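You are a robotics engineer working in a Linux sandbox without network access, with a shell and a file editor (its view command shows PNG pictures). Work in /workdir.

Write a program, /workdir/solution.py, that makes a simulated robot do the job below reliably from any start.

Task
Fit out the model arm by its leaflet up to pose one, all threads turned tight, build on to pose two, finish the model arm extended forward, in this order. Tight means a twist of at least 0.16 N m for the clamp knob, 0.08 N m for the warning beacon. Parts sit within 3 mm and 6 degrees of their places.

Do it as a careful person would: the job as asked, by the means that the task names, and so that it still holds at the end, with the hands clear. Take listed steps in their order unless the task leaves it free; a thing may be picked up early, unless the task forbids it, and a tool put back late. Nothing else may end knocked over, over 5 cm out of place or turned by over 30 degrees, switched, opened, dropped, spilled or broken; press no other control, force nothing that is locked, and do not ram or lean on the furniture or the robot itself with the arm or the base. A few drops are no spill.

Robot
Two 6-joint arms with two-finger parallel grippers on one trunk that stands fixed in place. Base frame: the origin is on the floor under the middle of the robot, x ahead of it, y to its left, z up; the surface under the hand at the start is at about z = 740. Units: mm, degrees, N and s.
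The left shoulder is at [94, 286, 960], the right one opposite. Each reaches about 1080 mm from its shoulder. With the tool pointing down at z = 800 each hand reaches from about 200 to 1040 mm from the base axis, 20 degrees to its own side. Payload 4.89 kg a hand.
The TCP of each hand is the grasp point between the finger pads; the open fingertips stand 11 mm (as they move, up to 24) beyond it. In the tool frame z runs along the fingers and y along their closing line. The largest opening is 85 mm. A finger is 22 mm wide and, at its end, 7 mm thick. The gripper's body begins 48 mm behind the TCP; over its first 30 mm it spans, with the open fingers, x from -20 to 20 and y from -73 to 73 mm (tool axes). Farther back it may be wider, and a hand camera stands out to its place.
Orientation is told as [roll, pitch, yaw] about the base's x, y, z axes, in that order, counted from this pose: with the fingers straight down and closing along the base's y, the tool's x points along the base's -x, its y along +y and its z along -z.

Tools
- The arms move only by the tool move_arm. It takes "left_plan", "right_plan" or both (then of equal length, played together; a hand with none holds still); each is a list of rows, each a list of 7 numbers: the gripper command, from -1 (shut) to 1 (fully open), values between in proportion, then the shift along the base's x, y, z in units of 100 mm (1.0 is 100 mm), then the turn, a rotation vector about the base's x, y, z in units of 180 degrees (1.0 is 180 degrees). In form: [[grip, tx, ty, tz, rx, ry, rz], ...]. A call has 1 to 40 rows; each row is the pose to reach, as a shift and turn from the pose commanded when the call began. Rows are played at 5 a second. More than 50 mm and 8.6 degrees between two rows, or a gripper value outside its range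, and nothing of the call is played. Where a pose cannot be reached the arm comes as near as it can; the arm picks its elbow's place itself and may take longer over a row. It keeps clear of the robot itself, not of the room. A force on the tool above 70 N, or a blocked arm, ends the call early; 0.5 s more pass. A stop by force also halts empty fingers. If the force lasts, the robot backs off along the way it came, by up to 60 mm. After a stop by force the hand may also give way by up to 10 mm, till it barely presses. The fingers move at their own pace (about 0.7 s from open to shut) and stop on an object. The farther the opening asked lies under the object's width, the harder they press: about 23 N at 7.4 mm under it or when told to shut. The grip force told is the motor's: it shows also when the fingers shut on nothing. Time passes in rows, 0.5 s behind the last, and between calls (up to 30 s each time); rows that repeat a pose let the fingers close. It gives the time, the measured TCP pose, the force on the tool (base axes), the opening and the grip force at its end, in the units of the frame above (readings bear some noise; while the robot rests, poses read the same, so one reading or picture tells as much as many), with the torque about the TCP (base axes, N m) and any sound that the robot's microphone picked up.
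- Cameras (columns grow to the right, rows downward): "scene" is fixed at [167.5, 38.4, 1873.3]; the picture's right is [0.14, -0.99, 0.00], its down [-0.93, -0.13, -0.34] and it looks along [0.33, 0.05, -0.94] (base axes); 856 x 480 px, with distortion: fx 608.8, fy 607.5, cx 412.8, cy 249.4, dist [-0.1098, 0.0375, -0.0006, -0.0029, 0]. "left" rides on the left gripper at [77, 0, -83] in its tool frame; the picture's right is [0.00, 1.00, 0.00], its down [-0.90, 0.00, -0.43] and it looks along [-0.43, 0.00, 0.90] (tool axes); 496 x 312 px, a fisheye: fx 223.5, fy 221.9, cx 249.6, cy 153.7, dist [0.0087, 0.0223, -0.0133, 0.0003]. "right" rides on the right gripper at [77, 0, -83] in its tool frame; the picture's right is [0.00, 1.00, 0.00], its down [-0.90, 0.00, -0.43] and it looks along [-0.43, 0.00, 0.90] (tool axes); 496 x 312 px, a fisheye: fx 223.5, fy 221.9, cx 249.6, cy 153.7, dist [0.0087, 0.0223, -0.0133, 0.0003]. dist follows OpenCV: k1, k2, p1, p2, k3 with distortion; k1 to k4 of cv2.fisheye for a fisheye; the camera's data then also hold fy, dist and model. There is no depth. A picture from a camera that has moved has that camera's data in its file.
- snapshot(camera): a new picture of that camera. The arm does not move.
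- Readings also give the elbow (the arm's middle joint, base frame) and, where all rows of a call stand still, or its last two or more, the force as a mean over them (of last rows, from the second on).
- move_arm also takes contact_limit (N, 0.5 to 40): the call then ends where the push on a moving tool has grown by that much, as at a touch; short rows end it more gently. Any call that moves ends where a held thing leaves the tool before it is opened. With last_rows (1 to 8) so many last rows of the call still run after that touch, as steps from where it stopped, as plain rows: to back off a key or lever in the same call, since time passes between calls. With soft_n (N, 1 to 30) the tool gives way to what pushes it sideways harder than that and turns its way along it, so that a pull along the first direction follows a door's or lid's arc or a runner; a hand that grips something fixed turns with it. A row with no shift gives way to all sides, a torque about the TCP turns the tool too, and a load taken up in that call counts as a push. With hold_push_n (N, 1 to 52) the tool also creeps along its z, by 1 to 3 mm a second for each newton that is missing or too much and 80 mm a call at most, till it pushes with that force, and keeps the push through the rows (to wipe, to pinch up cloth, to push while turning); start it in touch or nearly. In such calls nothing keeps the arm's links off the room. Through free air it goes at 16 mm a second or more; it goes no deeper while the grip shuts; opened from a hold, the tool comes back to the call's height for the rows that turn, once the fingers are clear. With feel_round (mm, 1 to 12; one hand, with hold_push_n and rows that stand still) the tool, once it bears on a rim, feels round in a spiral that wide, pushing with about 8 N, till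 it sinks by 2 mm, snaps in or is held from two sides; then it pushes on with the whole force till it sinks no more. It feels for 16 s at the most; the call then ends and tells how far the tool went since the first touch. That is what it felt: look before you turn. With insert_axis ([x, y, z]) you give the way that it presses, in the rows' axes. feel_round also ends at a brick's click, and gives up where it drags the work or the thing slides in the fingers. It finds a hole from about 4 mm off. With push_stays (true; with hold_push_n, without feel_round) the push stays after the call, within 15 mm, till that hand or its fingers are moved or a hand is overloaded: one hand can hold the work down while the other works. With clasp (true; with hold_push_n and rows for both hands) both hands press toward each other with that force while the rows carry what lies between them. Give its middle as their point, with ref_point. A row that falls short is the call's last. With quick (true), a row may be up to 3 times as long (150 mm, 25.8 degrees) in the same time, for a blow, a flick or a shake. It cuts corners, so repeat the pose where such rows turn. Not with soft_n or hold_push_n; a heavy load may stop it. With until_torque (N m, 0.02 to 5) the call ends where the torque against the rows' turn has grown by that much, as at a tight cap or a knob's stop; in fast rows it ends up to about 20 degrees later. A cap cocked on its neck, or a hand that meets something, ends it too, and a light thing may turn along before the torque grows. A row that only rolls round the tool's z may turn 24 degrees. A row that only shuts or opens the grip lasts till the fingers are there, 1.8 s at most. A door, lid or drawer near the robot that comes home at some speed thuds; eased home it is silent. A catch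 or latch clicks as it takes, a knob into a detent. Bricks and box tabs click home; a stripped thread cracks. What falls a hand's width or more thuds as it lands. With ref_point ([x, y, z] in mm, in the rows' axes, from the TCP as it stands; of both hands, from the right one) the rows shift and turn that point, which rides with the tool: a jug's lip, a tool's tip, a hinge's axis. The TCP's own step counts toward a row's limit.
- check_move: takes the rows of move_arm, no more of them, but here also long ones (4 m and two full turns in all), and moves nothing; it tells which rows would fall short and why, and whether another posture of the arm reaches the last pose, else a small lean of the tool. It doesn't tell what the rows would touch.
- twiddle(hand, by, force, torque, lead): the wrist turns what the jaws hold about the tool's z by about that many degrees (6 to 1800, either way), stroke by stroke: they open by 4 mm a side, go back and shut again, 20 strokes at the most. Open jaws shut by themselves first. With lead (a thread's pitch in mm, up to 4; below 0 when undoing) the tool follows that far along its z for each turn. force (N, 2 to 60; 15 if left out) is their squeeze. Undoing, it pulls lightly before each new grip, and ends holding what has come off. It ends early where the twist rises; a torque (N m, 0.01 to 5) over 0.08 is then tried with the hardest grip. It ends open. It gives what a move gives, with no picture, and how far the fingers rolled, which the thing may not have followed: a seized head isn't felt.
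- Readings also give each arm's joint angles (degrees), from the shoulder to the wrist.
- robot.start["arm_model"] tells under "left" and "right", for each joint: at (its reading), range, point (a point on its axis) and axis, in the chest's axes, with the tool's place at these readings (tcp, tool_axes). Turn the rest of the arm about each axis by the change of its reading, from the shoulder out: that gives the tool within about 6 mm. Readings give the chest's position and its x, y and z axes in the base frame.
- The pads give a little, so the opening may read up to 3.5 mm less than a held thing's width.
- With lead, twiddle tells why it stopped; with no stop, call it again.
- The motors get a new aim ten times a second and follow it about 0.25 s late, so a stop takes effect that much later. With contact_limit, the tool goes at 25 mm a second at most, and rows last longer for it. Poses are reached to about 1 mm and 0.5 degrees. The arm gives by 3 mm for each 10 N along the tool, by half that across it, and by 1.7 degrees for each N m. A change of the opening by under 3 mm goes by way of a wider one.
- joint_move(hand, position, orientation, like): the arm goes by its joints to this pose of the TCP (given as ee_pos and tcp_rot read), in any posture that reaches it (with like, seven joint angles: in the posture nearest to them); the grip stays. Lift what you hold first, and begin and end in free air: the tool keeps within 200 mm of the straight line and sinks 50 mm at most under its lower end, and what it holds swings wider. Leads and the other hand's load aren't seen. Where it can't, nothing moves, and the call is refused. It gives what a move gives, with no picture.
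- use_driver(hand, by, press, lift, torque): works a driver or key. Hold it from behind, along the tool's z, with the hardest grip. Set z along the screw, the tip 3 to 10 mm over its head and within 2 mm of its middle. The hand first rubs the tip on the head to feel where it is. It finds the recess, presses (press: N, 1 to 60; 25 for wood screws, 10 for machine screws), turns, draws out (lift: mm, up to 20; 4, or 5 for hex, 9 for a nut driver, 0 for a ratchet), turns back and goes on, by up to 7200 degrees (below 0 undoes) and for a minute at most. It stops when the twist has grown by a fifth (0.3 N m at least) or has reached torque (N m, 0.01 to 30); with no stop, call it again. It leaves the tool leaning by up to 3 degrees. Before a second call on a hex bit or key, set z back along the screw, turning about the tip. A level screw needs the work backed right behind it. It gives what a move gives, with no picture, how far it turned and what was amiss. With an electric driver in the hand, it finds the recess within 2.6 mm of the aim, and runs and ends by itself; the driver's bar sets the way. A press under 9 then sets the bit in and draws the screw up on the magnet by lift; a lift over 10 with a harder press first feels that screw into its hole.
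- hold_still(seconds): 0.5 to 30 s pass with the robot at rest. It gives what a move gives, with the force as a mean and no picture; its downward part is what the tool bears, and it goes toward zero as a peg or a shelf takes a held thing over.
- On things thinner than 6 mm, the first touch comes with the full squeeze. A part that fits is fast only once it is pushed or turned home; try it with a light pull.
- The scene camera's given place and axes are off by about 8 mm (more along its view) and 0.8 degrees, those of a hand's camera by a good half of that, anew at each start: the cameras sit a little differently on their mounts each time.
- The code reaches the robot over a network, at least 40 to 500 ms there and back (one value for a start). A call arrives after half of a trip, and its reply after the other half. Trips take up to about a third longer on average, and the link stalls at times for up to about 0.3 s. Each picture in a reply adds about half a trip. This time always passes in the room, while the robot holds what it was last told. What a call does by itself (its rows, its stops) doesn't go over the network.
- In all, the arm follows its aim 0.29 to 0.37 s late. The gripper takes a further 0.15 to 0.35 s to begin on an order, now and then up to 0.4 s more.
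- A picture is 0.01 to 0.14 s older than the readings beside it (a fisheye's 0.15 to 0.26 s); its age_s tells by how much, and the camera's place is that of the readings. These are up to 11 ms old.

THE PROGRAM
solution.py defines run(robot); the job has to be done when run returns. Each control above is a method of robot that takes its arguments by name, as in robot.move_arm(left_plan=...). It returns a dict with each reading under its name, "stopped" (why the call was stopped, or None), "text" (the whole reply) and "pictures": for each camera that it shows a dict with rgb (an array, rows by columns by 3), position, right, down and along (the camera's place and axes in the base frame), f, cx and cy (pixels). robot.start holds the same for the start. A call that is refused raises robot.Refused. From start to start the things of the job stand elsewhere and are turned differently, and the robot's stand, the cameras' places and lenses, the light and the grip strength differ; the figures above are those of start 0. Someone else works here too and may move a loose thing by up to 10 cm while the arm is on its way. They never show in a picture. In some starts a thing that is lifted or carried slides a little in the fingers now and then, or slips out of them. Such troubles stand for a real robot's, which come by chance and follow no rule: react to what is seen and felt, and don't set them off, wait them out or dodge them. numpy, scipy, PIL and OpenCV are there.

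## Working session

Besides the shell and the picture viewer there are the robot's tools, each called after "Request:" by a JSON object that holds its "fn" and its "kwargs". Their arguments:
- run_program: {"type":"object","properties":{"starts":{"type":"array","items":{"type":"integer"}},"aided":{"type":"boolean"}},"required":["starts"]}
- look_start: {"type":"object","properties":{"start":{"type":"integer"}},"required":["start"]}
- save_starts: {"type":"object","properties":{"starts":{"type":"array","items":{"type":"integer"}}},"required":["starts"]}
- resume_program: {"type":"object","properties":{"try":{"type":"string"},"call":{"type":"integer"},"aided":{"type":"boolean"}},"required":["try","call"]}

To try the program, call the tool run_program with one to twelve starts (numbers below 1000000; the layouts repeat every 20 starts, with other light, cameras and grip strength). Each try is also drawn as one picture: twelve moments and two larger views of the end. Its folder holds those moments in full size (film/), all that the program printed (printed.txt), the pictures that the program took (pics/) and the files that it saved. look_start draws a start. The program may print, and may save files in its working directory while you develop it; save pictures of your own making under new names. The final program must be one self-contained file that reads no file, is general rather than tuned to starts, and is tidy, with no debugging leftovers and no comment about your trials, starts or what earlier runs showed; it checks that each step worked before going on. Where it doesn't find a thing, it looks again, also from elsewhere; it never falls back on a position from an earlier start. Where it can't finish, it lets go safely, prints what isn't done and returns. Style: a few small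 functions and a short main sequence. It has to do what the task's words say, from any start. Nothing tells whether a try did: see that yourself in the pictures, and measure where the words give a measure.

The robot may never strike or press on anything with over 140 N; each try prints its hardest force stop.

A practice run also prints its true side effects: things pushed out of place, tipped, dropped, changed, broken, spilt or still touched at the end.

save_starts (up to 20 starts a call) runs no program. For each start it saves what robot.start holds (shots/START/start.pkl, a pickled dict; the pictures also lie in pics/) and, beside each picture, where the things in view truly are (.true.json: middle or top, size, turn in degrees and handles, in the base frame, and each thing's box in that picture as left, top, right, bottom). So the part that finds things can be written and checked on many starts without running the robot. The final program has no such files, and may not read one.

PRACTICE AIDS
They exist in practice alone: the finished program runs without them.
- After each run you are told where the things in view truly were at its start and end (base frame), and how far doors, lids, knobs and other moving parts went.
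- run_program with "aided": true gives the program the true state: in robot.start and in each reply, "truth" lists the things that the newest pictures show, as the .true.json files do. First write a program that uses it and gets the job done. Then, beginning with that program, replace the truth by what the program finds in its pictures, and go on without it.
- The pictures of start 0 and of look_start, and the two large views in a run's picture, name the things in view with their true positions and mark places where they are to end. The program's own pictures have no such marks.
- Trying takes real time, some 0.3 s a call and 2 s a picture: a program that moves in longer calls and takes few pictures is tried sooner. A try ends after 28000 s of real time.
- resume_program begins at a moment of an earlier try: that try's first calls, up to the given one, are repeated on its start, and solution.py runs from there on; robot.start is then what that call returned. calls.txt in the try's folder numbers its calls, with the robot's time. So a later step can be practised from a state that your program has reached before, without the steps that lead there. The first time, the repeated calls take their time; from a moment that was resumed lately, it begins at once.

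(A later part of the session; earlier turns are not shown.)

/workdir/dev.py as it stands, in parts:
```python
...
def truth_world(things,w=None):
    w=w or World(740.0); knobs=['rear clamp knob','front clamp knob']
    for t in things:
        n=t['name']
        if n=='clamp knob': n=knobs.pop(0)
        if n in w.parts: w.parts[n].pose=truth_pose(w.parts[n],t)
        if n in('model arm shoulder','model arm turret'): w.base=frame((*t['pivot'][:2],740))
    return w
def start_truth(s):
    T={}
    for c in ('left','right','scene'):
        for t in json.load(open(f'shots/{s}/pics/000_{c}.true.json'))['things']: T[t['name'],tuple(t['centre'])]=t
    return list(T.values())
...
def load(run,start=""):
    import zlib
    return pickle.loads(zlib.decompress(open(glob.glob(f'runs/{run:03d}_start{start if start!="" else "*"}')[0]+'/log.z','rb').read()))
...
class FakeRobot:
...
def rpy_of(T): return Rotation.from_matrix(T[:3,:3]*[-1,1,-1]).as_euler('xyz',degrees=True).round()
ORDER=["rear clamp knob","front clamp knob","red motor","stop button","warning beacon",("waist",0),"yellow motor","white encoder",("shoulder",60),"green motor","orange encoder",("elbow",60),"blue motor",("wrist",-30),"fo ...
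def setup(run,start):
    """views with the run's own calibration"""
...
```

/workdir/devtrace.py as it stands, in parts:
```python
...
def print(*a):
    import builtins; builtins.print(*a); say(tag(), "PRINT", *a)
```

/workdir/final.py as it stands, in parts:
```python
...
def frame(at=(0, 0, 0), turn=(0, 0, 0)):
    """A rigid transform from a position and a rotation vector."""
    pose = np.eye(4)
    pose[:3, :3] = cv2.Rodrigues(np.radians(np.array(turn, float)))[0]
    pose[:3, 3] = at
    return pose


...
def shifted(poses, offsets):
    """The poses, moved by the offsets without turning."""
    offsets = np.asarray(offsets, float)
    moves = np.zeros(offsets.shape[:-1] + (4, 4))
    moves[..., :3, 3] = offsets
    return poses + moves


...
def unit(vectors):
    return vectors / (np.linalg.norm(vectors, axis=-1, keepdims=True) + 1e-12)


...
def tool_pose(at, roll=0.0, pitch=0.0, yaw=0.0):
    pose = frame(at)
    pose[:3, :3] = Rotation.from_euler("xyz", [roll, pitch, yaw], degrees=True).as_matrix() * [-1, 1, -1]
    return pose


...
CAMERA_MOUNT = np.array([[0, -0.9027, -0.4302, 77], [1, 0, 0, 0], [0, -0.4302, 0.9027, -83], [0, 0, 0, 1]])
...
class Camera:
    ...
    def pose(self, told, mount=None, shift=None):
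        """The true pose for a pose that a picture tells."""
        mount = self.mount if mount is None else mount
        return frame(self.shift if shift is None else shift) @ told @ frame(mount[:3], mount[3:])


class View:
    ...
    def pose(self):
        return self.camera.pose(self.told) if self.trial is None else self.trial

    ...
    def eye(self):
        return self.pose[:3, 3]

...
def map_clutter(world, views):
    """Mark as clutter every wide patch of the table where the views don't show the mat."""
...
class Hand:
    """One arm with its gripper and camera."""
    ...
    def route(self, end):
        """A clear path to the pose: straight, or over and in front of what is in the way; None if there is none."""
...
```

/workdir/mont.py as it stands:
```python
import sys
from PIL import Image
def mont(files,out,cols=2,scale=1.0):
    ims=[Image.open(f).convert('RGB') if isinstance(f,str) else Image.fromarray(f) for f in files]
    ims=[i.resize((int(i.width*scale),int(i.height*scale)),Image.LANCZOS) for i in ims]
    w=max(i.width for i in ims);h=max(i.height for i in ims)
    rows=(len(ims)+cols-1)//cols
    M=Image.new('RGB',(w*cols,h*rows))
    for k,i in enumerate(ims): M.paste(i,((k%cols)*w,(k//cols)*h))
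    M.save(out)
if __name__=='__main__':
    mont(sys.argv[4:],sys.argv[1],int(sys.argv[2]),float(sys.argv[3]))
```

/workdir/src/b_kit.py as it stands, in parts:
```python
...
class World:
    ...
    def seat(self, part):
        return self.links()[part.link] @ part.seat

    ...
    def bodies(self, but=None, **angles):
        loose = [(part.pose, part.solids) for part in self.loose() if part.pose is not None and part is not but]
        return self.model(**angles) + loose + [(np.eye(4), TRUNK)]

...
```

```bash
cd /workdir && cat > t2.py <<'E'
from dev import *
L=load(16,3)
for h in ('left','right'):
    cmd=np.array(L[0][2][h+'_ee_pos']); R=np.eye(3); E=[]; seg=0
    for i,(n,k,o) in enumerate(L[1:],1):
        if h+'_ee_pos' not in o: continue
        m=np.array(o[h+'_ee_pos'])
        if n=='move_arm' and h+'_plan' in k:
            p=np.array(k[h+'_plan']); cmd=cmd+100*p[-1,1:4]
            if o['stopped'] or 'hold_push_n' in k: cmd=m.copy(); seg+=1; continue
            E.append([i,seg,len(p),np.linalg.norm(100*p[-1,1:4]),np.linalg.norm(180*p[-1,4:]),'contact_limit' in k,*(m-cmd)])
        elif n=='twiddle' and k['hand']==h: cmd=m.copy(); seg+=1
        elif n=='hold_still' and E and E[-1][0]==i-1: E.append([i,seg,0,0,0,0,*(m-cmd)])
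    E=np.array(E,float)
    if h=='left': print(E[(E[:,0]>54)&(E[:,0]<100)].round(1))
    else: print(E[(E[:,0]>596)&(E[:,0]<620)].round(1))
    D=np.concatenate([E[E[:,1]==s,6:]-E[E[:,1]==s,6:].mean(0) for s in set(E[:,1]) if (E[:,1]==s).sum()>8]); print(h,D.std(0),np.diff(D,axis=0).std(0))
E
python3 t2.py
```

```text
[[ 56.    0.    1.    0.    0.    0.    0.    0.    0.7]
 [ 57.    0.    8.  275.5  10.1   0.    0.   -0.8  -0.1]
 [ 58.    0.    0.    0.    0.    0.    0.2  -0.9  -0.2]
 [ 60.    0.    1.    0.    0.    0.    0.2  -0.9  -0.2]
 [ 61.    0.    2.    5.5   0.4   0.    0.1  -0.2   0. ]
 [ 62.    0.    0.    0.    0.    0.    0.   -0.2   0. ]
 [ 64.    0.    2.   15.2   0.3   0.    0.3  -0.4  -0.4]
 [ 65.    0.    3.   54.6   0.5   1.   -0.1  -0.2   0.3]
 [ 66.    0.    0.    0.    0.    0.   -0.2  -0.2   0.3]
 [ 68.    0.    1.    0.7   0.5   0.   -0.8  -0.1   0.9]
 [ 69.    0.    1.    0.8   0.4   0.    0.1   0.1   0.5]
 [ 70.    0.    1.    0.5   0.5   0.    0.4  -0.7   0.1]
 [ 71.    0.    1.    0.    0.    0.    0.4  -0.7   0.1]
 [ 72.    0.    3.   70.4   0.1   0.   -0.8  -0.6   0.5]
 [ 73.    0.    7.  203.2   0.2   0.   -0.5  -0.4   0.3]
 [ 74.    0.    3.   51.8   0.4   0.    0.4  -0.2   0.2]
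 [ 75.    0.    0.    0.    0.    0.    0.4  -0.1   0.3]
 [ 77.    0.    1.    1.9   0.1   0.    0.1  -0.1   0.1]
 [ 79.    1.   13.    0.    0.    0.   -0.6   0.3   1.2]
 [ 80.    1.   13.    1.7   0.7   0.   -0.5  -0.4   0.7]
 [ 81.    1.   13.    0.7   0.3   0.   -0.8   0.    0.7]
 [ 82.    1.   13.    0.6   0.3   0.   -1.1  -0.1   1.2]
 [ 83.    1.   13.    1.    0.5   0.   -1.2   0.    1. ]
 [ 84.    1.   13.    0.2   0.4   0.   -0.8   0.1   1. ]
 [ 85.    1.   13.    0.6   0.1   0.   -1.2   0.    1.1]
 [ 86.    1.   13.    0.6   0.2   0.   -0.6   0.2   1.3]
 [ 87.    1.   13.    0.9   0.3   0.   -1.    0.5   1.6]
 [ 88.    1.   13.    0.9   0.1   0.   -1.1   0.2   1.1]
 [ 89.    1.   13.    0.3   0.1   0.   -1.    0.2   0.9]
 [ 90.    1.   13.    0.2   0.1   0.   -0.9   0.1   1. ]
 [ 91.    1.   13.    0.5   0.3   0.   -0.8  -0.1   1.5]
 [ 92.    1.   13.    1.    0.3   0.   -1.2   0.2   1.2]
 [ 93.    1.   13.    0.5   0.4   0.   -0.7   0.3   1. ]
 [ 94.    1.   13.    0.5   0.3   0.   -0.6  -0.1   1.1]
 [ 95.    1.   13.    0.6   0.3   0.   -1.2   0.2   0.8]
 [ 96.    1.   13.    0.7   0.3   0.   -0.6   0.3   0.8]
 [ 97.    1.   13.    0.7   0.3   0.   -1.    0.4   0.7]
 [ 99.    2.    1.    0.    0.    0.    0.1   0.    0. ]]
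left [0.49 0.51 0.47] [0.5  0.49 0.45]
[[597.    0.    1.    0.    0.    0.   -0.2   0.2   1.3]
 [598.    0.    3.    8.4   9.1   0.    0.1  -0.6   0.6]
 [599.    0.    0.    0.    0.    0.    0.1  -0.5   0.6]
 [601.    0.    1.    0.    0.    0.    0.1  -0.5   0.6]
 [602.    0.    2.    2.2   1.6   0.    0.3  -0.3   0.9]
 [603.    0.    0.    0.    0.    0.    0.3  -0.3   0.8]
 [605.    0.    2.   15.6   4.    0.    0.6  -0.7   1.3]
 [606.    0.    3.   55.5   0.1   1.    0.3   0.1   0.3]
 [607.    0.    0.    0.    0.    0.    0.4   0.1   0.3]
 [609.    0.    1.    0.8   6.2   0.   -0.1  -0.2  -0.1]
 [610.    0.    1.    0.7   0.2   0.   -0.3  -0.5  -0.4]
 [611.    0.    1.    0.5   0.1   0.   -0.3  -0.9   0.3]
 [612.    0.    1.    0.    0.    0.    0.2  -0.4   0.4]
 [613.    0.    3.   69.3   0.2   0.    0.   -1.2   0.2]
 [614.    0.   17.  140.5 101.9   0.    0.1  -0.7  -0.2]
 [615.    0.    3.   55.5   0.2   0.   -0.8  -0.5  -0.2]
 [616.    0.    0.    0.    0.    0.   -0.8  -0.7  -0.2]
 [618.    0.    1.    2.2   0.5   0.   -0.    0.1  -0.1]]
right [0.65 0.69 0.55] [0.66 0.63 0.48]
```

```bash
cd /workdir && cat > t2.py <<'E'
from dev import *
L,V,cams,w=setup(16,3)
truth_world(start_truth(3),w); w.base=frame((668.68,79.91,740.97))
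map_clutter(w,list(V.values())[:8])
for n in ORDER[:4]: w.parts[n].fitted=True
h=Hand(FakeRobot(L[0][2]),'right',w); h.camera=cams['right']; h.reading=L[223][2]
print(h.pose[:3,3],rpy_of(h.pose),h.gap)
r,s=h.room(h.pose[None],h.gap,w.bodies()); print(r.min(),s)
target=w.seat(w.parts['stop button'])[:3,3]
for pitch in (-10,-50):
    choices = sorted(itertools.product(range(-60, 21, 10), range(-90, 91, 15), (0, 40, 90, 150)),key=lambda c: abs(c[0] - pitch) + 0.5 * abs(c[1]) + 0.3 * c[2])[:200]
    poses = np.array([tool_pose(target, 0, c[0], c[1]) for c in choices])
    sights = unit(CAMERA_MOUNT[:3, 2] - 0.15 * CAMERA_MOUNT[:3, 1]) * [[210 + c[2]] for c in choices]
    poses = poses @ shifted(np.eye(4), -sights - CAMERA_MOUNT[:3, 3])
    room, slack = h.room(poses, h.gap, w.bodies())
    ok=np.flatnonzero((room.min(1) > 20) & (slack > 5)); print(len(ok))
    for i in ok[:6]: print(choices[i],poses[i][:3,3],h.route(poses[i]) is not None)
E
python3 t2.py
```

```text
[714.65   8.36 860.91] [-0. 21.  0.] 85.0
11.525400825417606 [22.39]
49
(-20, 30, 40) [668.78 -16.86 909.1 ] False
(20, -15, 0) [764.94  -6.36 866.34] False
(-30, 15, 40) [639.71 -11.37 898.25] False
(-20, 60, 0) [698.93 -14.17 877.13] False
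(-10, 30, 90) [672.08 -14.95 960.02] False
(-10, 60, 40) [700.15 -12.06 915.45] False
89
(-50, 15, 0) [634.25 -12.84 848.83] False
(-50, 0, 40) [594.71   7.91 864.49] False
(-50, 30, 0) [642.26 -32.17 848.83] False
(-50, 15, 40) [598.7  -22.36 864.49] False
(-60, 0, 40) [578.52   7.91 842.6 ] False
(-50, 45, 0) [655.   -48.77 848.83] False
```

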